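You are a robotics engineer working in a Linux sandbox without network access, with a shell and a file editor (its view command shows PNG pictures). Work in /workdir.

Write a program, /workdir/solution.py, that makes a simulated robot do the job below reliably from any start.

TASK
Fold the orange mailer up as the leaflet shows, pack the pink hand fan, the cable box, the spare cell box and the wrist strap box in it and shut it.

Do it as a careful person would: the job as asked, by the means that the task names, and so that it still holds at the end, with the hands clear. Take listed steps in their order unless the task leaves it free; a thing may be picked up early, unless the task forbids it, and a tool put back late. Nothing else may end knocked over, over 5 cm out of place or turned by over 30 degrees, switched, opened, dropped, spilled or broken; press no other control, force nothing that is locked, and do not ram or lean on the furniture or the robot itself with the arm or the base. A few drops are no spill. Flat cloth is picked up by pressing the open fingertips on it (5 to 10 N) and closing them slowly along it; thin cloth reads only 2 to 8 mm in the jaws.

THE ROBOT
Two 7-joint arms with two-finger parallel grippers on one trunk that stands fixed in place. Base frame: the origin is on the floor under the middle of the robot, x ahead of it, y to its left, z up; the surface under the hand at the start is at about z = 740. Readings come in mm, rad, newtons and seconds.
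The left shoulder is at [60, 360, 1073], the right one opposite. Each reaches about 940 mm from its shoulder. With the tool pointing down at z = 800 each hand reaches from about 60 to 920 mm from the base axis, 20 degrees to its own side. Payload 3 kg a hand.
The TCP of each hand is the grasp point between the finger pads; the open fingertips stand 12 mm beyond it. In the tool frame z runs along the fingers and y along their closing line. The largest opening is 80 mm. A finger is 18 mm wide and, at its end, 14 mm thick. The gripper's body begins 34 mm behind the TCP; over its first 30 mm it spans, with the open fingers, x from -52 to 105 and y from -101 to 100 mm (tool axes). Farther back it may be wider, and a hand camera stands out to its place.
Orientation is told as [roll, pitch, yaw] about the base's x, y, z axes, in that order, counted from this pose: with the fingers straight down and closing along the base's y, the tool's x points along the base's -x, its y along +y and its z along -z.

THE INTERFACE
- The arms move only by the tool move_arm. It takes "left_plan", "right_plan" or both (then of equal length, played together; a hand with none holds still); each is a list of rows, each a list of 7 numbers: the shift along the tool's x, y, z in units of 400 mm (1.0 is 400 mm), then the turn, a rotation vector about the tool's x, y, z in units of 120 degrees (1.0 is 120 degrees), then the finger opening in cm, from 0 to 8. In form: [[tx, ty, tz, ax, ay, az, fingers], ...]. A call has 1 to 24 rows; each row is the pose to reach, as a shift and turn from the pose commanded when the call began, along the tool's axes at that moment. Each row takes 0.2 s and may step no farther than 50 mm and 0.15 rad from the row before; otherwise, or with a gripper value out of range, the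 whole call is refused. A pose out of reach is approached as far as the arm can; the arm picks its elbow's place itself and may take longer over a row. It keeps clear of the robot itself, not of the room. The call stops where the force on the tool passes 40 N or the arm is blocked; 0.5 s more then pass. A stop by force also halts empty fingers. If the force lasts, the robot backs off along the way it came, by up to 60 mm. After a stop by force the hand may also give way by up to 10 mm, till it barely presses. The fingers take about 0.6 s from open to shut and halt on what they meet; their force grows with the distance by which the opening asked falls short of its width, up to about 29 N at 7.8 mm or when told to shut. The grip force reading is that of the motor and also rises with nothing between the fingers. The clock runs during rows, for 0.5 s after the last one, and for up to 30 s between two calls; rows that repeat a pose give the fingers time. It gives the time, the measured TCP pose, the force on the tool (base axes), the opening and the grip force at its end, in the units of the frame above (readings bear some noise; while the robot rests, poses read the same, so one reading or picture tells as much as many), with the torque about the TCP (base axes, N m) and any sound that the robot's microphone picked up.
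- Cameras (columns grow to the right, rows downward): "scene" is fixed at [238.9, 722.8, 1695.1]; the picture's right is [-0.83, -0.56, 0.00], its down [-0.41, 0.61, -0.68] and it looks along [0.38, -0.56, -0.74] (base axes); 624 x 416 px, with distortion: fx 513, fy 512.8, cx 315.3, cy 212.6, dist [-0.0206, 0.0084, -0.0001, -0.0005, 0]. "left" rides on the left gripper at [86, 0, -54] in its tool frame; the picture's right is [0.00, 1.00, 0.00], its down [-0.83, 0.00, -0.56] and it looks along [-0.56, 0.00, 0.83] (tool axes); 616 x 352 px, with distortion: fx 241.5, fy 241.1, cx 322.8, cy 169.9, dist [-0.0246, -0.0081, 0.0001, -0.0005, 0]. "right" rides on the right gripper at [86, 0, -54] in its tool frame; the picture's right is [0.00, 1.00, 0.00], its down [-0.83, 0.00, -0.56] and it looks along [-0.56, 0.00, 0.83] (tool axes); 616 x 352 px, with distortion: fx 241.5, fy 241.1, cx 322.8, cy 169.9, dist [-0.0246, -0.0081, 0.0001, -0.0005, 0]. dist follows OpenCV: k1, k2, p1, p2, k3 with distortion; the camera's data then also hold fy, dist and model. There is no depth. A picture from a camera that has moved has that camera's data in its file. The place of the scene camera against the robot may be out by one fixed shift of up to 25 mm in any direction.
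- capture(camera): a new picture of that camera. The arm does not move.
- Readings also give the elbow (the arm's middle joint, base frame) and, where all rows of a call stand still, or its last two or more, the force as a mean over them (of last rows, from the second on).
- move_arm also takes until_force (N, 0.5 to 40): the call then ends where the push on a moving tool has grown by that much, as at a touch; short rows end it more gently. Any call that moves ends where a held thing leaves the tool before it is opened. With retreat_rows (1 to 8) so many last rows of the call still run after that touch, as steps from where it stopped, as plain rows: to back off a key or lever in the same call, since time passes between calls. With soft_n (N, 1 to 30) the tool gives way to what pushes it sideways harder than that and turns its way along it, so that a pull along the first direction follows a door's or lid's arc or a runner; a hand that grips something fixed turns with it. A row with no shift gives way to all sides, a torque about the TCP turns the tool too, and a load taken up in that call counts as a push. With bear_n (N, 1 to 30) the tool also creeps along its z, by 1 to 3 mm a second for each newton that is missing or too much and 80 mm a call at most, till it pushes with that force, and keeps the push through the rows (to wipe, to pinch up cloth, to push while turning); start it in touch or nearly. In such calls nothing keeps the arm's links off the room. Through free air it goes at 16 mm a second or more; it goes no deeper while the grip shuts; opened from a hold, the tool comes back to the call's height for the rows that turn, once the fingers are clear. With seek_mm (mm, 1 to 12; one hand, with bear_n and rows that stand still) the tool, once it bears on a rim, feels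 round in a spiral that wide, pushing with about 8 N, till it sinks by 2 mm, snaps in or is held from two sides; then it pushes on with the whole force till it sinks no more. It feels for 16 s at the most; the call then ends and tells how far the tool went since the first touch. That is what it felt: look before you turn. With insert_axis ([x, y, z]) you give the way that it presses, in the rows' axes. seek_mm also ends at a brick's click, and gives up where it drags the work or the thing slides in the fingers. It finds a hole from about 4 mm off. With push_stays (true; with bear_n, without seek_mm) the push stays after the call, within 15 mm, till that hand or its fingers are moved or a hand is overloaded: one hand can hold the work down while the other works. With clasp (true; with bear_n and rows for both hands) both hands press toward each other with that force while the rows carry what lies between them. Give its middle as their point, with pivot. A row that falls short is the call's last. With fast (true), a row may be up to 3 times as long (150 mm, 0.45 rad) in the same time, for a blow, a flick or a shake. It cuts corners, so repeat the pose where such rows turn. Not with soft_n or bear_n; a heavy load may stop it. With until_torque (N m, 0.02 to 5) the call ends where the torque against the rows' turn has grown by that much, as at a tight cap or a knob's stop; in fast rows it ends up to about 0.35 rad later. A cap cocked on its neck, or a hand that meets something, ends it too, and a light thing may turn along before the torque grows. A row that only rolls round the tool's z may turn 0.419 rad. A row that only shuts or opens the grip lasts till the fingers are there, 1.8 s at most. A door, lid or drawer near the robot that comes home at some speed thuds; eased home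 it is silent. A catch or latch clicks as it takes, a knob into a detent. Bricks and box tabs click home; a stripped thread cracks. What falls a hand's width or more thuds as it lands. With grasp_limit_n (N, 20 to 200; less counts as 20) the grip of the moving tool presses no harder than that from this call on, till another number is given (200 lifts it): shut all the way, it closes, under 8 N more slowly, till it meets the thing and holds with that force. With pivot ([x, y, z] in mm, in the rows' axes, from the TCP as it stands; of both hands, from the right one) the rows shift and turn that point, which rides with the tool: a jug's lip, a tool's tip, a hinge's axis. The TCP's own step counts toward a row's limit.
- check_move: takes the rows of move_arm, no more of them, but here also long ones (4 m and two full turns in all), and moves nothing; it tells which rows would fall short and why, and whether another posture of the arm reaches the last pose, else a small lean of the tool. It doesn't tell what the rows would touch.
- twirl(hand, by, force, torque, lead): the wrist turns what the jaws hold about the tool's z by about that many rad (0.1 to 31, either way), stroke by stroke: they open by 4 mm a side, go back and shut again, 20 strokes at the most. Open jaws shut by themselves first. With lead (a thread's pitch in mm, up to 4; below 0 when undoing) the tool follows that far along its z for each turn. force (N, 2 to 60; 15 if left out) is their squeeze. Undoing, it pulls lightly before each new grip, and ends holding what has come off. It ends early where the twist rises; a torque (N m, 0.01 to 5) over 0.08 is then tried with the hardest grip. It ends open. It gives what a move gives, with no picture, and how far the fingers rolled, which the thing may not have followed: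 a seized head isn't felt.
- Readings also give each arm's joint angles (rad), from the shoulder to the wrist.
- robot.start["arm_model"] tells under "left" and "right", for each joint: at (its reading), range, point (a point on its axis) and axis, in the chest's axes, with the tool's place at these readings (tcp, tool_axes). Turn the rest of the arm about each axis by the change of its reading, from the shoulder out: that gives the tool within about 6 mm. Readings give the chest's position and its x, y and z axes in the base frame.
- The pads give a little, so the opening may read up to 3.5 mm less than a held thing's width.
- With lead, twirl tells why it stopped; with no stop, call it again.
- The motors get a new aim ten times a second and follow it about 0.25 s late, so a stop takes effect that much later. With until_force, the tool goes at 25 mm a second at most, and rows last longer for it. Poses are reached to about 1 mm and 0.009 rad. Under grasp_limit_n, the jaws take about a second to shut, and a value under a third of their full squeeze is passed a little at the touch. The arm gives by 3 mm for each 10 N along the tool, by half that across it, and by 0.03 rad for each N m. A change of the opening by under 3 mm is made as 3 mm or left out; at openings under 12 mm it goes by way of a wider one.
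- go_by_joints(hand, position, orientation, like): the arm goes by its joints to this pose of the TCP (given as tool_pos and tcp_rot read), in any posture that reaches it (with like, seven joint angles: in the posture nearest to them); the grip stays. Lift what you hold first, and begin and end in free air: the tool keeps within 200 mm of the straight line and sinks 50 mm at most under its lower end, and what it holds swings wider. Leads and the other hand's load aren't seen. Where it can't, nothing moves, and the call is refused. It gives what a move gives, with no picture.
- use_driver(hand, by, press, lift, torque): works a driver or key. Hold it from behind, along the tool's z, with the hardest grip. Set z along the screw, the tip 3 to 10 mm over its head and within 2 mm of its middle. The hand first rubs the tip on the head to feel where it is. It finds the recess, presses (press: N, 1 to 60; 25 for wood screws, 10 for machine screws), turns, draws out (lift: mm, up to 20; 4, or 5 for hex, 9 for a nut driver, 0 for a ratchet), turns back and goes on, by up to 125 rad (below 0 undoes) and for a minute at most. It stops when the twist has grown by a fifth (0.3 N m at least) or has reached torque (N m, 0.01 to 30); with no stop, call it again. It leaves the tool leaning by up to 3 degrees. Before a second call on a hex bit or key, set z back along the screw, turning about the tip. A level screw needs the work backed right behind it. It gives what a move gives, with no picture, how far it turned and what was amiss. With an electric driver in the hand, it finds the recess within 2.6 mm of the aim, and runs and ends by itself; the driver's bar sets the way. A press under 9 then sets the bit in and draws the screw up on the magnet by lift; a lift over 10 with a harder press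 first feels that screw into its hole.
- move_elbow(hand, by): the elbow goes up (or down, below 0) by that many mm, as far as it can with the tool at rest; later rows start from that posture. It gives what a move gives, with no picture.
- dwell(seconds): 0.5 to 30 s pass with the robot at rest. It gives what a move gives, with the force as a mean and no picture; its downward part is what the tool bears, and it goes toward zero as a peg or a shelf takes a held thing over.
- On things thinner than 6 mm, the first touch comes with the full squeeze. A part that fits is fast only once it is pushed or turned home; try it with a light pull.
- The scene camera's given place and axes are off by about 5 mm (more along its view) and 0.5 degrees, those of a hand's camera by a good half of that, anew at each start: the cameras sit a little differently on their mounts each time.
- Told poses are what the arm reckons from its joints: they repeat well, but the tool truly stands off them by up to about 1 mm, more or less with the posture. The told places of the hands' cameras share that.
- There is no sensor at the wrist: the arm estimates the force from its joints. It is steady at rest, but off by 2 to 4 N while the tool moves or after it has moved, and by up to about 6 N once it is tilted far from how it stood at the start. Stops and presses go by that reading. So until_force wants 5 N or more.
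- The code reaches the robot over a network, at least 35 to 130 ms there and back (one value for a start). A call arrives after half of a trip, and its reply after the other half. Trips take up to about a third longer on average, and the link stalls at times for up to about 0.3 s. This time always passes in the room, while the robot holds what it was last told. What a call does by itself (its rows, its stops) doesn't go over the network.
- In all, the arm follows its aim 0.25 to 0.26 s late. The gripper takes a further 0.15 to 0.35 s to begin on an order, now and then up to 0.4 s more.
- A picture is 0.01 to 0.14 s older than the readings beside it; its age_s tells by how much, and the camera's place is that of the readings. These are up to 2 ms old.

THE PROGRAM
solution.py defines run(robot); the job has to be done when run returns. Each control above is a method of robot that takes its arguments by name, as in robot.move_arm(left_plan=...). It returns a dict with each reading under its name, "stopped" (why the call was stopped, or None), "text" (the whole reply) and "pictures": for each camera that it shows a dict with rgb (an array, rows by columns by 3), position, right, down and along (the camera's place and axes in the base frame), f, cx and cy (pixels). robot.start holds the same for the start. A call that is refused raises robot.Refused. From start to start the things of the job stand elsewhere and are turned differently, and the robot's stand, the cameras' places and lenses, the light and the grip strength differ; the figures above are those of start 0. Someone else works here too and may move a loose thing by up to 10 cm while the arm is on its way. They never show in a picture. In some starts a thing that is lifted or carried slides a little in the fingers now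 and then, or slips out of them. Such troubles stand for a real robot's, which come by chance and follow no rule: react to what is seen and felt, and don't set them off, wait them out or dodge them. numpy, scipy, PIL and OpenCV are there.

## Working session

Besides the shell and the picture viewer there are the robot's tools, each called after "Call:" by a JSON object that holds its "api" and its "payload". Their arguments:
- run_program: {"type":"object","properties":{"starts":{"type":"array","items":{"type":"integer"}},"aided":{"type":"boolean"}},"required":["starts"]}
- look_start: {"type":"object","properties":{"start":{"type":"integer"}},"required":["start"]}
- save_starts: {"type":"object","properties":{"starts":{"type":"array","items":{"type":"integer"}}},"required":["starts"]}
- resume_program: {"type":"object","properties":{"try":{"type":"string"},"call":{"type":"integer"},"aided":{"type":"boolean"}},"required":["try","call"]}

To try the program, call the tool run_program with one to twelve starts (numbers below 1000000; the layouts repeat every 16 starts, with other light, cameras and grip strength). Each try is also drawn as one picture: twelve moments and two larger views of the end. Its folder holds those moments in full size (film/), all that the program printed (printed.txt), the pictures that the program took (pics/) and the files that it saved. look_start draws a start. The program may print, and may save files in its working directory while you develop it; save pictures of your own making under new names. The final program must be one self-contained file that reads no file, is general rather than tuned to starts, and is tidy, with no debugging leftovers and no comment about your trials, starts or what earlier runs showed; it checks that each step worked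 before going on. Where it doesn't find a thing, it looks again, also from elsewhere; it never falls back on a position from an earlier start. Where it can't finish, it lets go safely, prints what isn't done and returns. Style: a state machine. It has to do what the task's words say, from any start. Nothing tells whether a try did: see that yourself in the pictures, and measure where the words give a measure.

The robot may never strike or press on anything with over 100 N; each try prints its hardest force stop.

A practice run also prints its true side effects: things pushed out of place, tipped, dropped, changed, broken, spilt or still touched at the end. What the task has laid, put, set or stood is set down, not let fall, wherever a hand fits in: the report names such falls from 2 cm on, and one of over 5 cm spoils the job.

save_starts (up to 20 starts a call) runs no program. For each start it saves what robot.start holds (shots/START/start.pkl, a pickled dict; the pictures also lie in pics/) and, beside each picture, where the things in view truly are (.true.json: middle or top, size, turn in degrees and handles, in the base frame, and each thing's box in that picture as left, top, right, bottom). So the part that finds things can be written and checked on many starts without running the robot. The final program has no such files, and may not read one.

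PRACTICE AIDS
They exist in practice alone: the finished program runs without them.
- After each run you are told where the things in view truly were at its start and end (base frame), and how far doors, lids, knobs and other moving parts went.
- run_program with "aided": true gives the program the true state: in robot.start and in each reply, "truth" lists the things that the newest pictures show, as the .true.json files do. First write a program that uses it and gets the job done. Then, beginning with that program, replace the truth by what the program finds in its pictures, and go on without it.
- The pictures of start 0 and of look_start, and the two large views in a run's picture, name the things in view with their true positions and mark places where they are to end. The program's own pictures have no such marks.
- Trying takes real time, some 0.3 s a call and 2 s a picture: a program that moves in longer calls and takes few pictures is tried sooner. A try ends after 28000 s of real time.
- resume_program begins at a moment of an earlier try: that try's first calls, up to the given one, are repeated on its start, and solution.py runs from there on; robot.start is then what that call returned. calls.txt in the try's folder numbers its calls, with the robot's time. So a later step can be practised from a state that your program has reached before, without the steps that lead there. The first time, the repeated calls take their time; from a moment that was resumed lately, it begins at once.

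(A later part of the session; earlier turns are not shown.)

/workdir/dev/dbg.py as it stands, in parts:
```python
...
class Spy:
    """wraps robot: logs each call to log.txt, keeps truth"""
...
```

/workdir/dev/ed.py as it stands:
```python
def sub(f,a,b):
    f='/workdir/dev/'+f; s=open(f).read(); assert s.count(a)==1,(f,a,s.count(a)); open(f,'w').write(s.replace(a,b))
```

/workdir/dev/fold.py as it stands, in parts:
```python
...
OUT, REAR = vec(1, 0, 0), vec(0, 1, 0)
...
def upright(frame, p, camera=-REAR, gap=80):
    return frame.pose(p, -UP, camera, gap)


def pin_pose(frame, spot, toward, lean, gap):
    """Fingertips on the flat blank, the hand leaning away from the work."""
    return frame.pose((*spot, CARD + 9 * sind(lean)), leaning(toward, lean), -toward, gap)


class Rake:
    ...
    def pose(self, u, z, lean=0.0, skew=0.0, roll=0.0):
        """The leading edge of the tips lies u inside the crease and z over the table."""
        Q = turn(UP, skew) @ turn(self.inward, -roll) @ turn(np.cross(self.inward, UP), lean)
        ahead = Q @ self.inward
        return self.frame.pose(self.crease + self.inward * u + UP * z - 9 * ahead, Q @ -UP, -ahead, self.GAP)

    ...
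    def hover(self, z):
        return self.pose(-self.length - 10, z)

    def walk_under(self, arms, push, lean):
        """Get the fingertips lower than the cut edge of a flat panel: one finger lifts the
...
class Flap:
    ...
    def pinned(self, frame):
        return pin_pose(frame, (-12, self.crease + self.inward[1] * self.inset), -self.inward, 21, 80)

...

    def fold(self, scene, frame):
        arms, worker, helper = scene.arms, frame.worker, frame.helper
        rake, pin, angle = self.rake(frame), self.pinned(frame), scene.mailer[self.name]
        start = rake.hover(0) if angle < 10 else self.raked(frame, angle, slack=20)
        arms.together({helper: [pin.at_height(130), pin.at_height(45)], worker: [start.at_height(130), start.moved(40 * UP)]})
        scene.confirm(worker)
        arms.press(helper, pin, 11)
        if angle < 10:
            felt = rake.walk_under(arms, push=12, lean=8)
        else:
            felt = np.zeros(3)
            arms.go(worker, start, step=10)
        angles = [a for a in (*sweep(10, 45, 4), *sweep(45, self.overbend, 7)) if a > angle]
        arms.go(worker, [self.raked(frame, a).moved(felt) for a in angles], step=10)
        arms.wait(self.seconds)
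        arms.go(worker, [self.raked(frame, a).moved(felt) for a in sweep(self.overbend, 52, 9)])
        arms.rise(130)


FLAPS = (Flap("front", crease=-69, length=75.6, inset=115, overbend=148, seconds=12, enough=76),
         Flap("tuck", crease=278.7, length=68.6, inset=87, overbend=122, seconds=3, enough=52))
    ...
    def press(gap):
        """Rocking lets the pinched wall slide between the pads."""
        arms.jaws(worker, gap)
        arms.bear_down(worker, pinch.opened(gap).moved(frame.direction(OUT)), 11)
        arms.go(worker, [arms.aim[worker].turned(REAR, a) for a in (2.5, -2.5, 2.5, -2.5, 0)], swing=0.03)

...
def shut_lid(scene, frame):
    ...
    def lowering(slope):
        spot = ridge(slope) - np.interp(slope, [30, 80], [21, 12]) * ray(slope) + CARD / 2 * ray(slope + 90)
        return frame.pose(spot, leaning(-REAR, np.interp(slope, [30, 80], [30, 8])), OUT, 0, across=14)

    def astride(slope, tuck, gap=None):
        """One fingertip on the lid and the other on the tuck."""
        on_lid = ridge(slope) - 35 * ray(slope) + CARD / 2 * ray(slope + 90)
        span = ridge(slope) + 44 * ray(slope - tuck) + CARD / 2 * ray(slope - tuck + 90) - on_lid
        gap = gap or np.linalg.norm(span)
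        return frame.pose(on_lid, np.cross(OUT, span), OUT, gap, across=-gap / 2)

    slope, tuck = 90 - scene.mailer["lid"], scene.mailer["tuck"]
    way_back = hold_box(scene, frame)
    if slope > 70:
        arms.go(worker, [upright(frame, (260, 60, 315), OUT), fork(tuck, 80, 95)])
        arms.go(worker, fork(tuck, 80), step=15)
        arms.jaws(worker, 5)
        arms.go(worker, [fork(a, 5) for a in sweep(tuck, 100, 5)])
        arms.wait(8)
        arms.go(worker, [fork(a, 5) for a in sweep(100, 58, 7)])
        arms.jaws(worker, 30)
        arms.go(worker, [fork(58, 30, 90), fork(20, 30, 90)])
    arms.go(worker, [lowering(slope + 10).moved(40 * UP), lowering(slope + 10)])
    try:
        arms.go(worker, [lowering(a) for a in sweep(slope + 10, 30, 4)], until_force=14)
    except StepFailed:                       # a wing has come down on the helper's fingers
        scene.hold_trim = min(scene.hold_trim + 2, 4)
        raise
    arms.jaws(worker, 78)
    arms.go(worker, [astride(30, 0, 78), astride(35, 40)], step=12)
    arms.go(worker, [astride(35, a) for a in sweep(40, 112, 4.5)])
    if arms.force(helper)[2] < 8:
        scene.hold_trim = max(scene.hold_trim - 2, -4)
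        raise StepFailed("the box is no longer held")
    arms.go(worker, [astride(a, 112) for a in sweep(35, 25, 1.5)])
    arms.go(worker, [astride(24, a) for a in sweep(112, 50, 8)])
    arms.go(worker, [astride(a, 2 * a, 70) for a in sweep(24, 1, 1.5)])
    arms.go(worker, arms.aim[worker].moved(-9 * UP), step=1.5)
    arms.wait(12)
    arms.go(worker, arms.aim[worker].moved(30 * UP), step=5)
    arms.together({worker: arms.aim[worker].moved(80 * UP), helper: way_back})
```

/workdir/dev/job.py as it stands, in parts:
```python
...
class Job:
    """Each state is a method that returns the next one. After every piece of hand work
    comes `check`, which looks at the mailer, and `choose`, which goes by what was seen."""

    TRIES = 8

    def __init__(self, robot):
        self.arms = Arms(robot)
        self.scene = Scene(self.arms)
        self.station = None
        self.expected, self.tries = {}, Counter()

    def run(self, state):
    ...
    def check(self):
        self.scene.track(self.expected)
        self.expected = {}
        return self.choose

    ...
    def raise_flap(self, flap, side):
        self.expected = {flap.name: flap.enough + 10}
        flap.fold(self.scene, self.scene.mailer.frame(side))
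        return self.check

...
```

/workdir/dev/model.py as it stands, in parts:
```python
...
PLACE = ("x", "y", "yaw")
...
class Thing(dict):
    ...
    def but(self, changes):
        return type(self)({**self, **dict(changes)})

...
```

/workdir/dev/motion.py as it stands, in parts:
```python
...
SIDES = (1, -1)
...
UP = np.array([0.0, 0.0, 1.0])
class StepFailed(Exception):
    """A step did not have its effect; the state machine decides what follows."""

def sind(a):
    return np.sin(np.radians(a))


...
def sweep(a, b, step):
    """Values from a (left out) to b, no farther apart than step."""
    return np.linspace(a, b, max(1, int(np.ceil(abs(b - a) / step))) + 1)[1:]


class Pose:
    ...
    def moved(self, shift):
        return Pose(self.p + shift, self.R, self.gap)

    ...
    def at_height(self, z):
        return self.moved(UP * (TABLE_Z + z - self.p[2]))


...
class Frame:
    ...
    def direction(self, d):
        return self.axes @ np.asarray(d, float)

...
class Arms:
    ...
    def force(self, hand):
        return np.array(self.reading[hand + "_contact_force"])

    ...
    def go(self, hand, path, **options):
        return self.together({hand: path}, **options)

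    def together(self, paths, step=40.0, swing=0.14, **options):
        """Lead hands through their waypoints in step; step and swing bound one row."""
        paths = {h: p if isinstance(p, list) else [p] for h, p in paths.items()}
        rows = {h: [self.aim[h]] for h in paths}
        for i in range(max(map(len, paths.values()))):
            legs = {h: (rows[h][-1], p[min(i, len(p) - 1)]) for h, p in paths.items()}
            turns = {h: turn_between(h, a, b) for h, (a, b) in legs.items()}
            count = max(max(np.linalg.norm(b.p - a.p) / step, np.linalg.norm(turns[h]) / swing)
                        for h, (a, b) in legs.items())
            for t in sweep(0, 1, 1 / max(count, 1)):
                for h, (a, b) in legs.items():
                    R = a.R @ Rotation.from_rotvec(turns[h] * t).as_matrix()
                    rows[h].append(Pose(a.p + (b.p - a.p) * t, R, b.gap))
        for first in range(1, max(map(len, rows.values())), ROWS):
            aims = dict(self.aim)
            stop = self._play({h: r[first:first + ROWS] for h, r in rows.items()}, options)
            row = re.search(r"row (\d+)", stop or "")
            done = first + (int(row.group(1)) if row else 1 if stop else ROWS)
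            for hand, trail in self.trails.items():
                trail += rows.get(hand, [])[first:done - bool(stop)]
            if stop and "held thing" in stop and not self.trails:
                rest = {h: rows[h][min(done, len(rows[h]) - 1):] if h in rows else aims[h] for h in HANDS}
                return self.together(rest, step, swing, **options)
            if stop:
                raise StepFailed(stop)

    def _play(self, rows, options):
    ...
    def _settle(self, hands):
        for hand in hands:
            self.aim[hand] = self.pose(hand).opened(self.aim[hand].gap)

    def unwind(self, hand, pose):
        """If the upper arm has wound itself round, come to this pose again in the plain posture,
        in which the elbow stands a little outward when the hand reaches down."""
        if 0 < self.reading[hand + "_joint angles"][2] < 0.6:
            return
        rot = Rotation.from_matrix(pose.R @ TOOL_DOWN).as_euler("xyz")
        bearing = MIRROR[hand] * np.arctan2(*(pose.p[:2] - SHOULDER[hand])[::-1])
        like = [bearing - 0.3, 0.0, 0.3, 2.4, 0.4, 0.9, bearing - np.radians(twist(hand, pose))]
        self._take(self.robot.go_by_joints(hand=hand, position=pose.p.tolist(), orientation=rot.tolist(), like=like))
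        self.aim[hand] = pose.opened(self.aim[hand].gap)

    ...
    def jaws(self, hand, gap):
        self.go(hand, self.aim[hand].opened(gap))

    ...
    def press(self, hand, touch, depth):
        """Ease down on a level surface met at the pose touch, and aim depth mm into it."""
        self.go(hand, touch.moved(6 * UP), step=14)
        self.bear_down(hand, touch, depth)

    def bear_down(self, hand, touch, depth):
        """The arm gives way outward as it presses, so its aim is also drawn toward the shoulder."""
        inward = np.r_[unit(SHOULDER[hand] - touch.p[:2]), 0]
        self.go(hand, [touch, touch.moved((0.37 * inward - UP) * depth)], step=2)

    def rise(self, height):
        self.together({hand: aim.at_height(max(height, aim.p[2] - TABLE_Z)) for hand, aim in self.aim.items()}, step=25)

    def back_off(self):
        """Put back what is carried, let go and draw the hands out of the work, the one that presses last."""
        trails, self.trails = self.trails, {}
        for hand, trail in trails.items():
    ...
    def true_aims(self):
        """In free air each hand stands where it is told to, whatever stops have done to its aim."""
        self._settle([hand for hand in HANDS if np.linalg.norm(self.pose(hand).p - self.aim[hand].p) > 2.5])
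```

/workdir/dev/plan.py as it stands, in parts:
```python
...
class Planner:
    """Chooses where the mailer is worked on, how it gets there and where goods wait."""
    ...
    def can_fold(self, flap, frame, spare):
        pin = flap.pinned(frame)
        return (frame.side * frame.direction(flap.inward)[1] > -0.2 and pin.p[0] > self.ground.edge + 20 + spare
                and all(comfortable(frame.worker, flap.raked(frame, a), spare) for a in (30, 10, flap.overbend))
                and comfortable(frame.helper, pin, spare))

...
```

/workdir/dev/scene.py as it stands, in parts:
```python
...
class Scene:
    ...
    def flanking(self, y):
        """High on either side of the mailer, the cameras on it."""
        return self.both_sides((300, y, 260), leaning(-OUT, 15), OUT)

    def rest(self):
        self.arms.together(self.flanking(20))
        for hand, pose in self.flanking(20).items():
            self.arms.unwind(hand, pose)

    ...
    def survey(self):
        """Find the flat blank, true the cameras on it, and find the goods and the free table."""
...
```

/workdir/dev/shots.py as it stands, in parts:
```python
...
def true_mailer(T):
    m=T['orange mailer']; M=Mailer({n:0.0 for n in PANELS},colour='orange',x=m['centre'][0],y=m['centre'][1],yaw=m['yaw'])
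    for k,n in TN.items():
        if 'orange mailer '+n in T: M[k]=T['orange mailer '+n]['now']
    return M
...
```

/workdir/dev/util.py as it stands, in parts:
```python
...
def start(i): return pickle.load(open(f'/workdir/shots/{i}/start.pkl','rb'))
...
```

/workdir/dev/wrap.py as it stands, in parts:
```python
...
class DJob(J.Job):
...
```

```bash
cd /workdir && for r in 98 107; do echo == $r; awk '/^## [0-9]* shut/{on++} on==1' runs/077_start$r/log.txt | cut -c1-200 | awk '{print} /FAIL/{exit}' | tail -15; done; grep -H "force on the tool passed" runs/077*/log.txt | grep -v FAIL | sed 's/runs.077_start//; s/.log.txt//; s/the force on the tool passed its limit//; s/; the comm.*//' | cut -c1-210
```

```text
== 98
523  r[122.5,-8.2,88.2]F[0,-2,26]g80  rsw17
524  l[27.6,58.1,319.1]F[0,0,-2]g80 M[494,25,741]-91t0 
525  l[27.4,62.0,250.8]F[-1,-2,0]g80 
526  l[27.0,62.4,251.0]F[0,-2,0]g6 lid=1
527  l[28.0,24.8,206.3]F[4,-9,2]g6 M[495,25,741]-91t0 lid=4 tuck=92
528  l[28.0,24.7,206.1]F[5,-8,2]g6 r[125.0,-9.2,87.5]F[0,-2,-1]g80  rsw16
529  l[27.1,29.9,232.3]F[5,-3,-2]g5 tuck=48
530  l[27.1,29.9,232.3]F[4,-4,-2]g30 lid=1 tuck=43
531  l[26.9,26.1,306.9]F[1,-2,-1]g30 
532  l[27.9,102.5,209.5]F[2,-1,1]g0 tuck=45
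533  l[27.5,-12.8,140.1]F[-1,-1,2]g0 Rw=89 lid=59 tuck=43
534  l[27.2,-11.6,139.8]F[-1,1,5]g78 lid=57
535  l[27.1,-29.6,156.3]F[-2,-1,0]g78 M[477,25,741]-92t0 Lw=88 lid=51 tuck=52
536  l[26.7,-48.8,135.3]F[3,-5,2]g47 M[502,25,741]-90t0 lid=61 tuck=94
## FAIL shut(-1): the box is no longer held
== 107
## 473 shut(1) t=872
474  l[-284.5,0.9,187.2]F[1,0,-2]g80 
475  l[-182.8,-2.2,130.0]F[2,-1,0]g80 F=90 lsw13
477  l[-122.3,-3.6,100.9]F[-2,0,-1]g80  lsw17
478  l[-122.4,-3.4,94.7]F[-1,-1,0]g80  lsw17
479  l[-122.2,-5.4,88.1]F[0,0,30]g80  lsw18
480  r[188.7,59.1,325.1]F[-1,0,0]g80 M[502,-3,741]-90t0  !stopped in row 6 (left hand): the force on the tool passed its limit at 40 N (the readings are from after the stop); the commanded pose is now
## FAIL shut(1): stopped in row 6 (left hand): the force on the tool passed its limit at 40 N (the readings are from after the stop); the commanded pose is now the measured one
100:227  l[-85.6,-69.0,44.4]F[-1,2,0]g6 M[439,-59,741]-90t0 Rbe=90 Rin=98 lsw19 !stopped in row 2 (left hand):  at 40 N (the readings are from after the stop)
105:28  r[11.7,-155.4,17.5]F[-1,-1,1]g50 M[526,-109,741]47t0  !stopped in row 5 (left hand):  at 40 N (the readings are from after the stop)
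105:52  r[13.6,-156.5,17.9]F[-2,0,0]g50 M[522,-106,741]47t0  !stopped in row 7 (left hand):  at 40 N (the readings are from after the stop)
105:72  r[10.5,-156.3,15.5]F[-2,-1,0]g50 M[520,-104,741]48t0  !stopped in row 2 (left hand):  at 40 N (the readings are from after the stop)
105:93  r[13.0,-156.2,14.3]F[-1,-2,0]g50 M[519,-103,741]48t0  !stopped in row 2 (left hand):  at 40 N (the readings are from after the stop)
107:226  r[109.2,-2.4,46.9]F[-1,-1,1]g10.2 M[502,0,741]-91t0 Rin=109 !stopped in row 8 (right hand):  at 40 N (the readings are from after the stop)
107:480  r[188.7,59.1,325.1]F[-1,0,0]g80 M[502,-3,741]-90t0  !stopped in row 6 (left hand):  at 40 N (the readings are from after the stop)
108:28  r[8.5,-153.9,15.5]F[0,0,0]g50 M[600,17,741]-31t0 F=1 !stopped in row 5 (left hand):  at 40 N (the readings are from after the stop)
94:26  r[11.0,-155.2,12.9]F[1,0,-2]g50 M[417,-28,741]-77t0  rJ3=2.43 rsw-20 !stopped in row 2 (left hand):  at 40 N (the readings are from after the stop)
94:257  l[-86.2,-69.3,43.7]F[0,1,1]g6 M[465,-39,741]-90t0  lsw18 !stopped in row 2 (left hand):  at 40 N (the readings are from after the stop)
94:555  r[-25.3,-0.2,201.7]F[1,-1,4]g6 F=91 lid=15 tuck=82 rJ3=1.91 rsw-67 !stopped in row 12 (right hand):  at 52 N (the readings are from after the stop)
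95:47  r[11.0,-156.9,17.0]F[1,-2,-1]g50 M[512,-145,741]-69t0  !stopped in row 8 (left hand):  at 40 N (the readings are from after the stop)
95:132  r[25.0,-66.1,48.5]F[2,-3,1]g3 M[419,-94,741]-94t0 F=93 rJ3=2.67 !stopped in row 8 (right hand):  at 40 N (the readings are from after the stop)
95:300  r[110.5,-3.0,45.2]F[0,1,0]g9.4 M[449,-72,741]-91t0  !stopped in row 13 (right hand):  at 48 N (the readings are from after the stop)
```

```bash
cd /workdir && awk '/^## FAIL shut/{on=1} on' runs/077_start98/log.txt | cut -c1-160 | sed -n 2,7p; grep -n "^ *52[2-9]" runs/077_start98/calls.txt | cut -c1-160; grep -E "^(523|524|526|527|528|529|533|536) " runs/077_start98/joints.txt; sed -n '/^## 15 /,/FAIL/p' runs/077_start105/log.txt | cut -c1-150; for r in runs/07[67]*; do echo $r $(awk '/^## .*raise_flap/{n=0;on=1;next} /^## /{on=0} on&&/^[0-9]/{n++; if(n==3){match($0,/F\[[^]]*\]/); printf "%s ", substr($0,RSTART,RLENGTH)}}' $r/log.txt); done
```

```text
## 536 recover t=1013
537  r[124.8,-18.4,87.5]F[0,-1,-1]g80  rsw16
538  r[263.7,-21.4,114.8]F[-1,-2,-1]g80 
539  l[26.6,-49.9,134.9]F[3,-4,1]g50 M[504,25,741]-90t0 tuck=92
540  l[25.9,-71.6,183.5]F[1,-1,-1]g50 lid=49 tuck=52
541  l[25.6,-72.0,300.8]F[3,-1,-2]g50 r[266.8,-21.8,305.7]F[1,-2,-2]g80 Ltop=90 Rw=88 lid=37 tuck=44
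522:522 969.4 s move_arm
523:523 971.9 s move_arm
524:524 975.2 s move_arm
525:525 976.9 s move_arm
526:526 978.8 s move_arm
527:527 983.4 s move_arm
528:528 992.0 s dwell
529:529 993.9 s move_arm
523 l [-0.21, -0.2, 0.2, 2.46, 0.39, 0.92, -1.83] -2 r [-0.32, 0.64, 0.47, 2.34, 1.57, 1.17, 0.21] 17
524 l [0.11, 0.2, 0.57, 1.89, -0.17, 1.04, -0.83] 7 r [-0.32, 0.64, 0.47, 2.34, 1.57, 1.17, 0.21] 16
526 l [0.13, 0.3, 0.54, 1.96, -0.24, 0.89, -0.79] 9 r [-0.32, 0.64, 0.47, 2.34, 1.57, 1.17, 0.21] 16
527 l [0.63, 0.46, 0.31, 2.38, -2.33, 1.66, 1.24] 8 r [-0.32, 0.64, 0.47, 2.34, 1.57, 1.17, 0.21] 16
528 l [0.63, 0.46, 0.31, 2.38, -2.33, 1.66, 1.24] 8 r [-0.32, 0.64, 0.47, 2.34, 1.57, 1.17, 0.21] 16
529 l [0.42, 0.15, 0.34, 2.31, -1.87, 0.69, 0.76] 3 r [-0.32, 0.64, 0.47, 2.34, 1.57, 1.17, 0.21] 16
533 l [0.28, 0.55, 0.37, 1.84, 0.12, 1.22, -1.01] 11 r [-0.32, 0.64, 0.47, 2.34, 1.57, 1.17, 0.21] 16
536 l [0.75, 0.24, -0.04, 2.38, -1.27, 0.33, 0.31] -1 r [-0.32, 0.64, 0.47, 2.34, 1.57, 1.17, 0.21] 16
## 15 raise_flap(front) t=28
16  l[-13.3,49.6,45.2]F[0,0,2]g80 r[13.4,-163.5,52.0]F[0,-3,-1]g50 
18  l[-13.1,49.4,23.8]F[1,0,3]g80 
19  l[-13.0,49.9,17.2]F[-1,-2,23]g80 
20  r[13.8,-163.4,18.2]F[2,-2,1]g50 
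21  r[13.9,-163.7,13.5]F[-1,0,5]g50 
22  r[13.7,-155.5,13.9]F[-1,-3,-2]g50 
23  r[13.6,-154.7,14.9]F[0,-8,-2]g50 F=1
24  r[13.5,-153.4,14.3]F[1,-10,-1]g50 M[528,-111,741]47t0 
25  r[13.3,-153.3,14.1]F[2,-12,-1]g50 
26  r[13.3,-153.3,14.1]F[2,-12,-1]g50 
27  r[13.3,-153.2,14.1]F[2,-14,-1]g50 
28  r[11.7,-155.4,17.5]F[-1,-1,1]g50 M[526,-109,741]47t0  !stopped in row 5 (left hand): the force on the tool passed its limit at 40 N (the readings 
## FAIL raise_flap(front): stopped in row 5 (left hand): the force on the tool passed its limit at 40 N (the readings are from after the stop); the co
runs/076_start80 F[1,-2,24] F[2,2,21]
runs/076_start81 F[-1,-1,21] F[-1,0,17]
runs/076_start83 F[2,0,19] F[3,4,16]
runs/076_start85 F[-2,3,19] F[0,-3,24]
runs/076_start86 F[-1,-2,23] F[-3,-2,24] F[1,3,17]
runs/076_start87 F[0,-3,29] F[1,-3,28] F[1,3,16]
runs/076_start91 F[0,-1,25] F[0,1,18]
runs/076_start92 F[3,-1,20] F[3,4,14] F[3,2,15]
runs/076_start93 F[3,1,26] F[-1,-4,18]
runs/076_start94 F[5,-1,25] F[2,-1,25]
runs/077_start100 F[2,-1,19] F[4,4,26]
runs/077_start104 F[-1,-4,27] F[2,2,17]
runs/077_start105 F[-1,-2,23] F[2,-1,23] F[1,-1,23] F[1,-3,23] F[2,-1,23] F[0,4,26]
runs/077_start106 F[2,3,24] F[-1,5,15]
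runs/077_start107 F[0,0,21] F[1,1,16]
runs/077_start108 F[3,-1,21] F[2,-2,20] F[1,1,13]
runs/077_start109 F[0,2,28] F[1,-3,17]
runs/077_start94 F[2,-1,26] F[0,-1,27] F[2,3,20]
runs/077_start95 F[2,0,19] F[2,0,18] F[0,-1,20] F[1,2,18]
runs/077_start98 F[0,0,24] F[3,1,18]
```

```bash
cd /workdir/dev && python - <<'E'
from ed import sub
sub('motion.py','''def sind(a):''','''class OutOfReach(StepFailed):
    """An arm could not follow its rows in the posture that it has."""


def sind(a):''')
sub('motion.py','''            if stop:
                raise StepFailed(stop)
''','''            if stop:
                raise (OutOfReach if "out of reach" in stop else StepFailed)(stop)
''')
sub('motion.py','''        """If the upper arm has wound itself round, come to this pose again in the plain posture,
        in which the elbow stands a little outward when the hand reaches down."""
        if 0 < self.reading[hand + "_joint angles"][2] < 0.6:
''','''        """If the arm has wound itself round, come to this pose in the plain posture,
        in which the elbow stands a little outward when the hand reaches down."""
        if 0 < self.reading[hand + "_joint angles"][2] < 0.6 and np.linalg.norm(self.aim[hand].p - pose.p) < 1:
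''')
sub('motion.py','''        self.bear_down(hand, touch, depth)

''','''        self.bear_down(hand, touch, depth)
        if self.force(hand)[2] > 26:
            self.go(hand, self.aim[hand].moved(UP * (self.force(hand)[2] - 23) / 3))

    def still_presses(self, hand):
        """A jolt can make a hand give way without a word, so a lost press is first renewed."""
        if self.force(hand)[2] < 8:
            aim = self.aim[hand]
            self._settle([hand])
            self.go(hand, aim, step=2)
        return self.force(hand)[2] >= 8

''')
sub('scene.py','''        self.arms.together(self.flanking(20))
''','''        with suppress(OutOfReach):
            self.arms.together(self.flanking(20))
''')
sub('fold.py','''    if slope > 70:
        arms.go(worker, [upright(frame, (260''','''    if slope > 80 and tuck < 35:
        arms.go(worker, [upright(frame, (260''')
sub('fold.py','''    slope, tuck = 90 - scene.mailer["lid"], scene.mailer["tuck"]
''','''    def check_hold():
        if not arms.still_presses(helper):
            scene.hold_trim = max(scene.hold_trim - 2, -4)
            raise StepFailed("the box is no longer held")

    slope, tuck = 90 - scene.mailer["lid"], scene.mailer["tuck"]
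''')
sub('fold.py','''    try:
        arms.go(worker, [lowering(a) for a in sweep(slope + 10, 30, 4)], until_force=14)''','''    check_hold()
    try:
        arms.go(worker, [lowering(a) for a in sweep(slope + 10, 30, 4)], until_force=20)''')
sub('fold.py','''    arms.jaws(worker, 78)
''','''    arms.jaws(worker, 78)
    check_hold()
''')
sub('fold.py','''    if arms.force(helper)[2] < 8:
        scene.hold_trim = max(scene.hold_trim - 2, -4)
        raise StepFailed("the box is no longer held")
''','''    check_hold()
''')
E
cat > exp_walk.py <<'E'
from wrap import *
from plan import *
def mk(V,N=5):
    def run(robot):
        spy=Spy(robot); spy.Refused=robot.Refused; spy.state=''; job=DJob(spy); job.survey(); job.check()
        sc,arms=job.scene,job.arms; flap=FLAPS[0]; P=Planner(sc)
        side=[s for sp in (12,-12,-30) for s in SIDES if P.can_fold(flap,sc.mailer.frame(s),sp)][0]
        t0=true_mailer(spy.T); res={i:'' for i in range(len(V))}
        for k in range(N*len(V)):
            i=k%len(V); push,depth,lean,inset=V[i]; t=true_mailer(spy.T)
            frame=sc.mailer.but({n:sc.mailer[n]+t[n]-t0[n] for n in PLACE}).frame(side)
            rake=flap.rake(frame); pin=pin_pose(frame,(-12,-69+inset),-flap.inward,lean,80); start=rake.hover(0)
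            print('## V',i,file=spy.f)
            try:
                if k==0: arms.together({frame.helper:pin.at_height(130),frame.worker:start.at_height(130)})
                arms.together({frame.helper:pin.at_height(40),frame.worker:start.moved(30*UP)},step=20); arms.true_aims()
                arms.press(frame.helper,pin,depth)
                felt=rake.walk_under(arms,push=push,lean=8); res[i]+='.'
                arms.go(frame.worker,rake.pose(-flap.length-12,9,8),step=5)
            except StepFailed as e:
                e=str(e); res[i]+='s' if 'slipped' in e else 'n' if 'no edge' in e else 'F'+re.search(r'at (\d+) N',e)[1].replace('40','') if 'limit' in e else '?'
            arms.rise(30)
        print(res)
    return run
E
cat > ../solution.py <<'E'
import sys
sys.path.insert(0,'/workdir/dev')
from exp_walk import mk
run=mk([(12,11,21,115),(10,11,21,115),(12,8,21,115),(12,11,21,95),(12,11,8,115)],5)
E
```

```text
(no output)
```

Call:
{"api": "run_program", "payload": {"starts": [105,108,94,87,86], "aided": true}}

```text
start 105: the program ran to its end; ended at 460 s after 315 calls; force stops 8, the hardest at 40 N; side effects: none; picture: runs/078_start105/film.png
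truly, at the start (base frame, mm): orange mailer middle [528.0, -112.0, 741.0], turned 47.0 degrees; pink hand fan middle [613.0, 361.0, 765.0], turned 32.0 degrees; orange mailer inside top [526.0, -110.0, 743.0], turned 47.0 degrees; cable box middle [598.0, -365.0, 750.0], turned 81.0 degrees; spare cell box middle [684.0, -410.0, 752.0], turned 109.0 degrees; wrist strap box middle [705.0, -336.0, 749.0], turned -9.0 degrees; orange mailer left inner wall middle [370.0, -282.0, 741.0], turned to 0.0 degrees (shut 90.0, open 0.0); orange mailer left wall top middle [398.0, -253.0, 741.0], turned to 0.0 degrees (shut 90.0, open 0.0); orange mailer left front ear middle [509.0, -288.0, 741.0], turned to -0.0 degrees (shut 90.0, open 0.0); orange mailer left outer wall middle [426.0, -223.0, 741.0], turned to 0.0 degrees (shut 90.0, open 0.0); orange mailer left back ear middle [355.0, -144.0, 741.0], turned to 0.0 degrees (shut 90.0, open 0.0); orange mailer right back ear middle [548.0, 63.0, 741.0], turned to 0.0 degrees (shut 90.0, open 0.0); orange mailer right lid wing middle [462.0, 128.0, 741.0], turned to 0.0 degrees (shut 90.0, open 0.0); orange mailer front wall middle [606.0, -185.0, 741.0], turned to 0.0 degrees (shut 90.0, open 0.0); orange mailer right wall top middle [659.0, 28.0, 741.0], turned to 0.0 degrees (shut 90.0, open 0.0); orange mailer right outer wall middle [631.0, -2.0, 741.0], turned to -0.0 degrees (shut 90.0, open 0.0)
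truly, at the end (base frame, mm): orange mailer middle [482.0, -71.0, 741.0], turned 48.0 degrees; pink hand fan middle [613.0, 361.0, 765.0], turned 32.0 degrees; orange mailer inside top [479.0, -69.0, 743.0], turned 48.0 degrees; cable box middle [598.0, -365.0, 750.0], turned 81.0 degrees; spare cell box middle [684.0, -410.0, 752.0], turned 109.0 degrees; wrist strap box middle [705.0, -336.0, 749.0], turned -9.0 degrees; orange mailer front wall middle [562.0, -142.0, 742.0], turned to 0.9 degrees (shut 90.0, open 0.0); orange mailer back wall middle [403.0, 0.0, 742.0], turned to 0.0 degrees (shut 90.0, open 0.0); orange mailer right front ear middle [655.0, -36.0, 742.0], turned to -0.0 degrees (shut 90.0, open 0.0); orange mailer left back ear middle [310.0, -107.0, 742.0], turned to 0.0 degrees (shut 90.0, open 0.0); orange mailer left outer wall middle [382.0, -184.0, 742.0], turned to 0.0 degrees (shut 90.0, open 0.0); orange mailer left front ear middle [467.0, -247.0, 742.0], turned to -0.0 degrees (shut 90.0, open 0.0); orange mailer right back ear middle [498.0, 104.0, 742.0], turned to 0.0 degrees (shut 90.0, open 0.0); orange mailer lid middle [325.0, 70.0, 742.0], turned to -0.0 degrees (shut 90.0, open 0.0); orange mailer right outer wall middle [583.0, 41.0, 742.0], turned to 0.0 degrees (shut 90.0, open 0.0); orange mailer left wall top middle [355.0, -214.0, 742.0], turned to -0.0 degrees (shut 90.0, open 0.0)
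truly, parts that move: orange mailer left inner wall turns from 90 (shut) to 0 (open) degrees: 0 at the start, 0 to 0 on the way, 0 at the end; orange mailer left wall top turns from 90 (shut) to 0 (open) degrees: 0 at the start, 0 to 0 on the way, -0 at the end; orange mailer left front ear turns from 90 (shut) to 0 (open) degrees: -0 at the start, -0 to -0 on the way, -0 at the end; orange mailer left outer wall turns from 90 (shut) to 0 (open) degrees: 0 at the start, 0 to 0.1 on the way, 0 at the end; orange mailer left back ear turns from 90 (shut) to 0 (open) degrees: 0 at the start, 0 to 0 on the way, 0 at the end; orange mailer right back ear turns from 90 (shut) to 0 (open) degrees: 0 at the start, 0 to 0.1 on the way, 0 at the end; orange mailer right lid wing turns from 90 (shut) to 0 (open) degrees: 0 at the start, 0 to 0 on the way, 0 at the end; orange mailer front wall turns from 90 (shut) to 0 (open) degrees: 0 at the start, 0 to 10.3 on the way, 0.9 at the end
{0: 'F.F..', 1: '..FF.', 2: '.F..F', 3: '.....', 4: 'F...F'}

start 108: the program ran to its end; ended at 446 s after 315 calls; force stops 6, the hardest at 40 N; side effects: none; picture: runs/078_start108/film.png
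truly, at the start (base frame, mm): orange mailer middle [598.0, 13.0, 741.0], turned -32.0 degrees; pink hand fan middle [634.0, 424.0, 765.0], turned 5.0 degrees; orange mailer inside top [600.0, 17.0, 743.0], turned -32.0 degrees; cable box middle [476.0, -212.0, 750.0], turned 137.0 degrees; spare cell box middle [567.0, -235.0, 752.0], turned 168.0 degrees; wrist strap box middle [692.0, -299.0, 749.0], turned -134.0 degrees; orange mailer back wall middle [654.0, 104.0, 741.0], turned to -0.0 degrees (shut 90.0, open 0.0); orange mailer left back ear middle [533.0, 177.0, 741.0], turned to 0.0 degrees (shut 90.0, open 0.0); orange mailer left lid wing middle [598.0, 263.0, 741.0], turned to 0.0 degrees (shut 90.0, open 0.0); orange mailer lid middle [709.0, 193.0, 741.0], turned to 0.0 degrees (shut 90.0, open 0.0); orange mailer left outer wall middle [469.0, 93.0, 741.0], turned to -0.0 degrees (shut 90.0, open 0.0); orange mailer left wall top middle [434.0, 114.0, 741.0], turned to 0.0 degrees (shut 90.0, open 0.0); orange mailer left inner wall middle [400.0, 135.0, 741.0], turned to 0.0 degrees (shut 90.0, open 0.0); orange mailer right back ear middle [773.0, 29.0, 741.0], turned to 0.0 degrees (shut 90.0, open 0.0); orange mailer tuck flap middle [762.0, 279.0, 741.0], turned to -0.0 degrees (shut 90.0, open 0.0); orange mailer right lid wing middle [820.0, 125.0, 741.0], turned to 0.0 degrees (shut 90.0, open 0.0)
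truly, at the end (base frame, mm): orange mailer middle [620.0, 71.0, 742.0], turned -24.0 degrees; pink hand fan middle [636.0, 432.0, 765.0], turned 13.0 degrees; orange mailer inside top [622.0, 75.0, 743.0], turned -24.0 degrees; cable box middle [476.0, -212.0, 750.0], turned 137.0 degrees; spare cell box middle [567.0, -235.0, 752.0], turned 168.0 degrees; wrist strap box middle [692.0, -299.0, 749.0], turned -134.0 degrees; orange mailer back wall middle [664.0, 169.0, 742.0], turned to 0.0 degrees (shut 90.0, open 0.0); orange mailer front wall middle [577.0, -26.0, 742.0], turned to 0.2 degrees (shut 90.0, open 0.0); orange mailer left back ear middle [534.0, 225.0, 742.0], turned to 0.0 degrees (shut 90.0, open 0.0); orange mailer left outer wall middle [482.0, 133.0, 742.0], turned to 0.0 degrees (shut 90.0, open 0.0); orange mailer right front ear middle [706.0, -82.0, 742.0], turned to 0.0 degrees (shut 90.0, open 0.0); orange mailer lid middle [706.0, 264.0, 742.0], turned to 0.0 degrees (shut 90.0, open 0.0); orange mailer left front ear middle [448.0, 33.0, 742.0], turned to 0.0 degrees (shut 90.0, open 0.0); orange mailer right back ear middle [792.0, 110.0, 742.0], turned to 0.1 degrees (shut 90.0, open 0.0); orange mailer right outer wall middle [758.0, 10.0, 742.0], turned to 0.0 degrees (shut 90.0, open 0.0); orange mailer left wall top middle [445.0, 149.0, 742.0], turned to -0.0 degrees (shut 90.0, open 0.0)
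truly, parts that move: orange mailer back wall turns from 90 (shut) to 0 (open) degrees: -0 at the start, -0 to -0 on the way, 0 at the end; orange mailer left back ear turns from 90 (shut) to 0 (open) degrees: 0 at the start, 0 to 0 on the way, 0 at the end; orange mailer left lid wing turns from 90 (shut) to 0 (open) degrees: 0 at the start, 0 to 0 on the way, 0 at the end; orange mailer lid turns from 90 (shut) to 0 (open) degrees: 0 at the start, 0 to 0 on the way, 0 at the end; orange mailer left outer wall turns from 90 (shut) to 0 (open) degrees: -0 at the start, -0 to -0 on the way, 0 at the end; orange mailer left wall top turns from 90 (shut) to 0 (open) degrees: 0 at the start, 0 to 0 on the way, -0 at the end; orange mailer left inner wall turns from 90 (shut) to 0 (open) degrees: 0 at the start, 0 to 0 on the way, 0 at the end; orange mailer right back ear turns from 90 (shut) to 0 (open) degrees: 0 at the start, 0 to 0.2 on the way, 0.1 at the end
{0: 'F..F.', 1: '.F..F', 2: '....F', 3: '.....', 4: '..F..'}

start 94: the program ran to its end; ended at 434 s after 312 calls; force stops 4, the hardest at 50 N; side effects: none; picture: runs/078_start94/film.png
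truly, at the start (base frame, mm): orange mailer middle [415.0, -29.0, 741.0], turned -78.0 degrees; pink hand fan middle [422.0, 288.0, 765.0], turned -11.0 degrees; orange mailer inside top [418.0, -28.0, 743.0], turned -78.0 degrees; cable box middle [707.0, -285.0, 750.0], turned -163.0 degrees; spare cell box middle [678.0, -428.0, 752.0], turned -146.0 degrees; wrist strap box middle [437.0, -384.0, 749.0], turned 53.0 degrees; orange mailer back wall middle [519.0, -6.0, 741.0], turned to -0.0 degrees (shut 90.0, open 0.0); orange mailer left back ear middle [487.0, 132.0, 741.0], turned to 0.0 degrees (shut 90.0, open 0.0); orange mailer lid middle [621.0, 16.0, 741.0], turned to -0.0 degrees (shut 90.0, open 0.0); orange mailer left lid wing middle [594.0, 144.0, 741.0], turned to 0.0 degrees (shut 90.0, open 0.0); orange mailer left outer wall middle [382.0, 119.0, 741.0], turned to 0.0 degrees (shut 90.0, open 0.0); orange mailer right back ear middle [548.0, -145.0, 741.0], turned to 0.0 degrees (shut 90.0, open 0.0); orange mailer left wall top middle [374.0, 159.0, 741.0], turned to 0.0 degrees (shut 90.0, open 0.0); orange mailer right lid wing middle [650.0, -111.0, 741.0], turned to 0.0 degrees (shut 90.0, open 0.0); orange mailer tuck flap middle [720.0, 38.0, 741.0], turned to -0.0 degrees (shut 90.0, open 0.0); orange mailer left inner wall middle [365.0, 198.0, 741.0], turned to 0.0 degrees (shut 90.0, open 0.0)
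truly, at the end (base frame, mm): orange mailer middle [459.0, -11.0, 741.0], turned -72.0 degrees; pink hand fan middle [422.0, 288.0, 765.0], turned -11.0 degrees; orange mailer inside top [463.0, -10.0, 743.0], turned -72.0 degrees; cable box middle [707.0, -285.0, 750.0], turned -163.0 degrees; spare cell box middle [678.0, -428.0, 752.0], turned -146.0 degrees; wrist strap box middle [437.0, -384.0, 749.0], turned 53.0 degrees; orange mailer front wall middle [358.0, -45.0, 742.0], turned to 0.2 degrees (shut 90.0, open 0.0); orange mailer back wall middle [560.0, 22.0, 742.0], turned to 0.0 degrees (shut 90.0, open 0.0); orange mailer left back ear middle [514.0, 156.0, 742.0], turned to 0.0 degrees (shut 90.0, open 0.0); orange mailer left outer wall middle [412.0, 132.0, 742.0], turned to 0.0 degrees (shut 90.0, open 0.0); orange mailer right front ear middle [404.0, -179.0, 742.0], turned to -0.0 degrees (shut 90.0, open 0.0); orange mailer left front ear middle [315.0, 90.0, 742.0], turned to -0.0 degrees (shut 90.0, open 0.0); orange mailer right back ear middle [603.0, -112.0, 742.0], turned to 0.0 degrees (shut 90.0, open 0.0); orange mailer lid middle [660.0, 55.0, 742.0], turned to 0.0 degrees (shut 90.0, open 0.0); orange mailer right outer wall middle [507.0, -155.0, 741.0], turned to -0.0 degrees (shut 90.0, open 0.0); orange mailer left wall top middle [399.0, 171.0, 742.0], turned to 0.0 degrees (shut 90.0, open 0.0)
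truly, parts that move: orange mailer back wall turns from 90 (shut) to 0 (open) degrees: -0 at the start, -0 to 0.1 on the way, 0 at the end; orange mailer left back ear turns from 90 (shut) to 0 (open) degrees: 0 at the start, 0 to 0 on the way, 0 at the end; orange mailer lid turns from 90 (shut) to 0 (open) degrees: -0 at the start, -0 to -0 on the way, 0 at the end; orange mailer left lid wing turns from 90 (shut) to 0 (open) degrees: 0 at the start, 0 to 0 on the way, 0 at the end; orange mailer left outer wall turns from 90 (shut) to 0 (open) degrees: 0 at the start, 0 to 0 on the way, 0 at the end; orange mailer right back ear turns from 90 (shut) to 0 (open) degrees: 0 at the start, 0 to 0 on the way, 0 at the end; orange mailer left wall top turns from 90 (shut) to 0 (open) degrees: 0 at the start, 0 to 0 on the way, 0 at the end; orange mailer right lid wing turns from 90 (shut) to 0 (open) degrees: 0 at the start, 0 to 0 on the way, 0 at the end
{0: 's..FF50', 1: 's....', 2: 'ns...', 3: '.....', 4: 'FF.s.'}

start 87: the program ran to its end; ended at 431 s after 314 calls; force stops 7, the hardest at 40 N; side effects: none; picture: runs/078_start87/film.png
truly, at the start (base frame, mm): orange mailer middle [437.0, -15.0, 741.0], turned -116.0 degrees; pink hand fan middle [506.0, 347.0, 765.0], turned 24.0 degrees; orange mailer inside top [440.0, -17.0, 743.0], turned -116.0 degrees; cable box middle [532.0, -436.0, 750.0], turned 131.0 degrees; spare cell box middle [432.0, -381.0, 752.0], turned -42.0 degrees; wrist strap box middle [533.0, -353.0, 749.0], turned -120.0 degrees; orange mailer left outer wall middle [504.0, 120.0, 741.0], turned to 0.0 degrees (shut 90.0, open 0.0); orange mailer left wall top middle [522.0, 157.0, 741.0],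 turned to 0.0 degrees (shut 90.0, open 0.0); orange mailer left back ear middle [594.0, 65.0, 741.0], turned to 0.0 degrees (shut 90.0, open 0.0); orange mailer left front ear middle [405.0, 158.0, 741.0], turned to -0.0 degrees (shut 90.0, open 0.0); orange mailer back wall middle [532.0, -62.0, 741.0], turned to -0.0 degrees (shut 90.0, open 0.0); orange mailer front wall middle [341.0, 32.0, 741.0], turned to 0.0 degrees (shut 90.0, open 0.0); orange mailer left inner wall middle [540.0, 193.0, 741.0], turned to 0.0 degrees (shut 90.0, open 0.0); orange mailer left lid wing middle [685.0, 8.0, 741.0], turned to 0.0 degrees (shut 90.0, open 0.0); orange mailer lid middle [626.0, -109.0, 741.0], turned to -0.0 degrees (shut 90.0, open 0.0); orange mailer right lid wing middle [569.0, -226.0, 741.0], turned to 0.0 degrees (shut 90.0, open 0.0)
truly, at the end (base frame, mm): orange mailer middle [486.0, -54.0, 742.0], turned -126.0 degrees; pink hand fan middle [506.0, 347.0, 765.0], turned 24.0 degrees; orange mailer inside top [489.0, -56.0, 743.0], turned -126.0 degrees; cable box middle [532.0, -436.0, 750.0], turned 131.0 degrees; spare cell box middle [432.0, -381.0, 752.0], turned -42.0 degrees; wrist strap box middle [533.0, -353.0, 749.0], turned -120.0 degrees; orange mailer front wall middle [400.0, 9.0, 742.0], turned to 0.2 degrees (shut 90.0, open 0.0); orange mailer back wall middle [572.0, -117.0, 742.0], turned to 0.0 degrees (shut 90.0, open 0.0); orange mailer right back ear middle [487.0, -230.0, 742.0], turned to 0.2 degrees (shut 90.0, open 0.0); orange mailer right outer wall middle [397.0, -175.0, 742.0], turned to -0.0 degrees (shut 90.0, open 0.0); orange mailer left front ear middle [485.0, 123.0, 742.0], turned to 0.0 degrees (shut 90.0,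 open 0.0); orange mailer right front ear middle [318.0, -106.0, 742.0], turned to 0.0 degrees (shut 90.0, open 0.0); orange mailer left back ear middle [654.0, -2.0, 742.0], turned to 0.0 degrees (shut 90.0, open 0.0); orange mailer lid middle [657.0, -179.0, 742.0], turned to -0.0 degrees (shut 90.0, open 0.0); orange mailer left outer wall middle [575.0, 68.0, 742.0], turned to -0.0 degrees (shut 90.0, open 0.0); orange mailer right wall top middle [373.0, -208.0, 741.0], turned to 0.0 degrees (shut 90.0, open 0.0)
truly, parts that move: orange mailer left outer wall turns from 90 (shut) to 0 (open) degrees: 0 at the start, 0 to 0.1 on the way, -0 at the end; orange mailer left wall top turns from 90 (shut) to 0 (open) degrees: 0 at the start, 0 to 0 on the way, 0 at the end; orange mailer left back ear turns from 90 (shut) to 0 (open) degrees: 0 at the start, 0 to 0 on the way, 0 at the end; orange mailer left front ear turns from 90 (shut) to 0 (open) degrees: -0 at the start, -0 to -0 on the way, 0 at the end; orange mailer back wall turns from 90 (shut) to 0 (open) degrees: -0 at the start, -0 to 0.6 on the way, 0 at the end; orange mailer front wall turns from 90 (shut) to 0 (open) degrees: 0 at the start, 0 to 10 on the way, 0.2 at the end; orange mailer left inner wall turns from 90 (shut) to 0 (open) degrees: 0 at the start, 0 to 0 on the way, 0 at the end; orange mailer left lid wing turns from 90 (shut) to 0 (open) degrees: 0 at the start, 0 to 0 on the way, 0 at the end
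{0: '.s...', 1: '..F..', 2: 'ss...', 3: '.FFFF', 4: '..FF.'}

start 86: the program ran to its end; ended at 424 s after 289 calls; force stops 0; side effects: none; picture: runs/078_start86/film.png
truly, at the start (base frame, mm): orange mailer middle [535.0, -44.0, 741.0], turned -117.0 degrees; pink hand fan middle [511.0, 290.0, 765.0], turned -20.0 degrees; orange mailer inside top [539.0, -46.0, 743.0], turned -117.0 degrees; cable box middle [484.0, -512.0, 750.0], turned 135.0 degrees; spare cell box middle [584.0, -453.0, 752.0], turned 48.0 degrees; wrist strap box middle [388.0, -394.0, 749.0], turned -59.0 degrees; orange mailer left back ear middle [693.0, 35.0, 741.0], turned to 0.0 degrees (shut 90.0, open 0.0); orange mailer left outer wall middle [603.0, 91.0, 741.0], turned to 0.0 degrees (shut 90.0, open 0.0); orange mailer left wall top middle [622.0, 127.0, 741.0], turned to 0.0 degrees (shut 90.0, open 0.0); orange mailer back wall middle [630.0, -92.0, 741.0], turned to -0.0 degrees (shut 90.0, open 0.0); orange mailer left inner wall middle [640.0, 163.0, 741.0], turned to 0.0 degrees (shut 90.0, open 0.0); orange mailer left lid wing middle [783.0, -24.0, 741.0], turned to 0.0 degrees (shut 90.0, open 0.0); orange mailer right inner wall middle [430.0, -251.0, 741.0], turned to 0.0 degrees (shut 90.0, open 0.0); orange mailer right wall top middle [448.0, -215.0, 741.0], turned to 0.0 degrees (shut 90.0, open 0.0); orange mailer left front ear middle [505.0, 130.0, 741.0], turned to -0.0 degrees (shut 90.0, open 0.0); orange mailer lid middle [724.0, -139.0, 741.0], turned to -0.0 degrees (shut 90.0, open 0.0)
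truly, at the end (base frame, mm): orange mailer middle [571.0, -72.0, 741.0], turned -121.0 degrees; pink hand fan middle [511.0, 290.0, 765.0], turned -20.0 degrees; orange mailer inside top [575.0, -74.0, 743.0], turned -121.0 degrees; cable box middle [484.0, -512.0, 750.0], turned 135.0 degrees; spare cell box middle [584.0, -453.0, 752.0], turned 48.0 degrees; wrist strap box middle [388.0, -394.0, 749.0], turned -59.0 degrees; orange mailer front wall middle [480.0, -17.0, 742.0], turned to 1.0 degrees (shut 90.0, open 0.0); orange mailer back wall middle [663.0, -127.0, 742.0], turned to 0.0 degrees (shut 90.0, open 0.0); orange mailer left front ear middle [554.0, 104.0, 742.0], turned to 0.0 degrees (shut 90.0, open 0.0); orange mailer right back ear middle [589.0, -247.0, 742.0], turned to 0.0 degrees (shut 90.0, open 0.0); orange mailer right outer wall middle [494.0, -201.0, 741.0], turned to -0.0 degrees (shut 90.0, open 0.0); orange mailer right front ear middle [408.0, -139.0, 742.0], turned to 0.0 degrees (shut 90.0, open 0.0); orange mailer left back ear middle [734.0, -5.0, 742.0], turned to 0.0 degrees (shut 90.0, open 0.0); orange mailer lid middle [753.0, -181.0, 742.0], turned to -0.0 degrees (shut 90.0, open 0.0); orange mailer left outer wall middle [649.0, 58.0, 742.0], turned to 0.0 degrees (shut 90.0, open 0.0); orange mailer right wall top middle [473.0, -236.0, 741.0], turned to 0.0 degrees (shut 90.0, open 0.0)
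truly, parts that move: orange mailer left back ear turns from 90 (shut) to 0 (open) degrees: 0 at the start, 0 to 0 on the way, 0 at the end; orange mailer left outer wall turns from 90 (shut) to 0 (open) degrees: 0 at the start, 0 to 0.1 on the way, 0 at the end; orange mailer left wall top turns from 90 (shut) to 0 (open) degrees: 0 at the start, 0 to 0 on the way, 0 at the end; orange mailer back wall turns from 90 (shut) to 0 (open) degrees: -0 at the start, -0 to 0.3 on the way, 0 at the end; orange mailer left inner wall turns from 90 (shut) to 0 (open) degrees: 0 at the start, 0 to 0 on the way, 0 at the end; orange mailer left lid wing turns from 90 (shut) to 0 (open) degrees: 0 at the start, 0 to 0 on the way, 0 at the end; orange mailer right inner wall turns from 90 (shut) to 0 (open) degrees: 0 at the start, 0 to 0 on the way, 0 at the end; orange mailer right wall top turns from 90 (shut) to 0 (open) degrees: 0 at the start, 0 to 0 on the way, 0 at the end
{0: '.....', 1: 's....', 2: 'ss.s.', 3: 'ss...', 4: '....s'}
```

```bash
cd /workdir/dev && python - <<'E'
from ed import sub
sub('fold.py','''    def fold(self, scene, frame):
        arms, worker, helper = scene.arms, frame.worker, frame.helper
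        rake, pin, angle = self.rake(frame), self.pinned(frame), scene.mailer[self.name]
''','''    def fold(self, scene, frame, retry):
        """The helper pins the blank down, at a slightly different spot on each retry."""
        arms, worker, helper = scene.arms, frame.worker, frame.helper
        rake, angle = self.rake(frame), scene.mailer[self.name]
        pin = self.pinned(frame).moved(retry % 3 * frame.direction(8 * OUT - 4 * self.inward))
''')
sub('job.py','flap.fold(self.scene, self.scene.mailer.frame(side))','flap.fold(self.scene, self.scene.mailer.frame(side), retry=self.tries[self.raise_flap, flap] - 1)')
sub('job.py','TRIES = 8','TRIES = 12')
E
cd ..; dev/use "maxrec=14"
```

```text
(no output)
```

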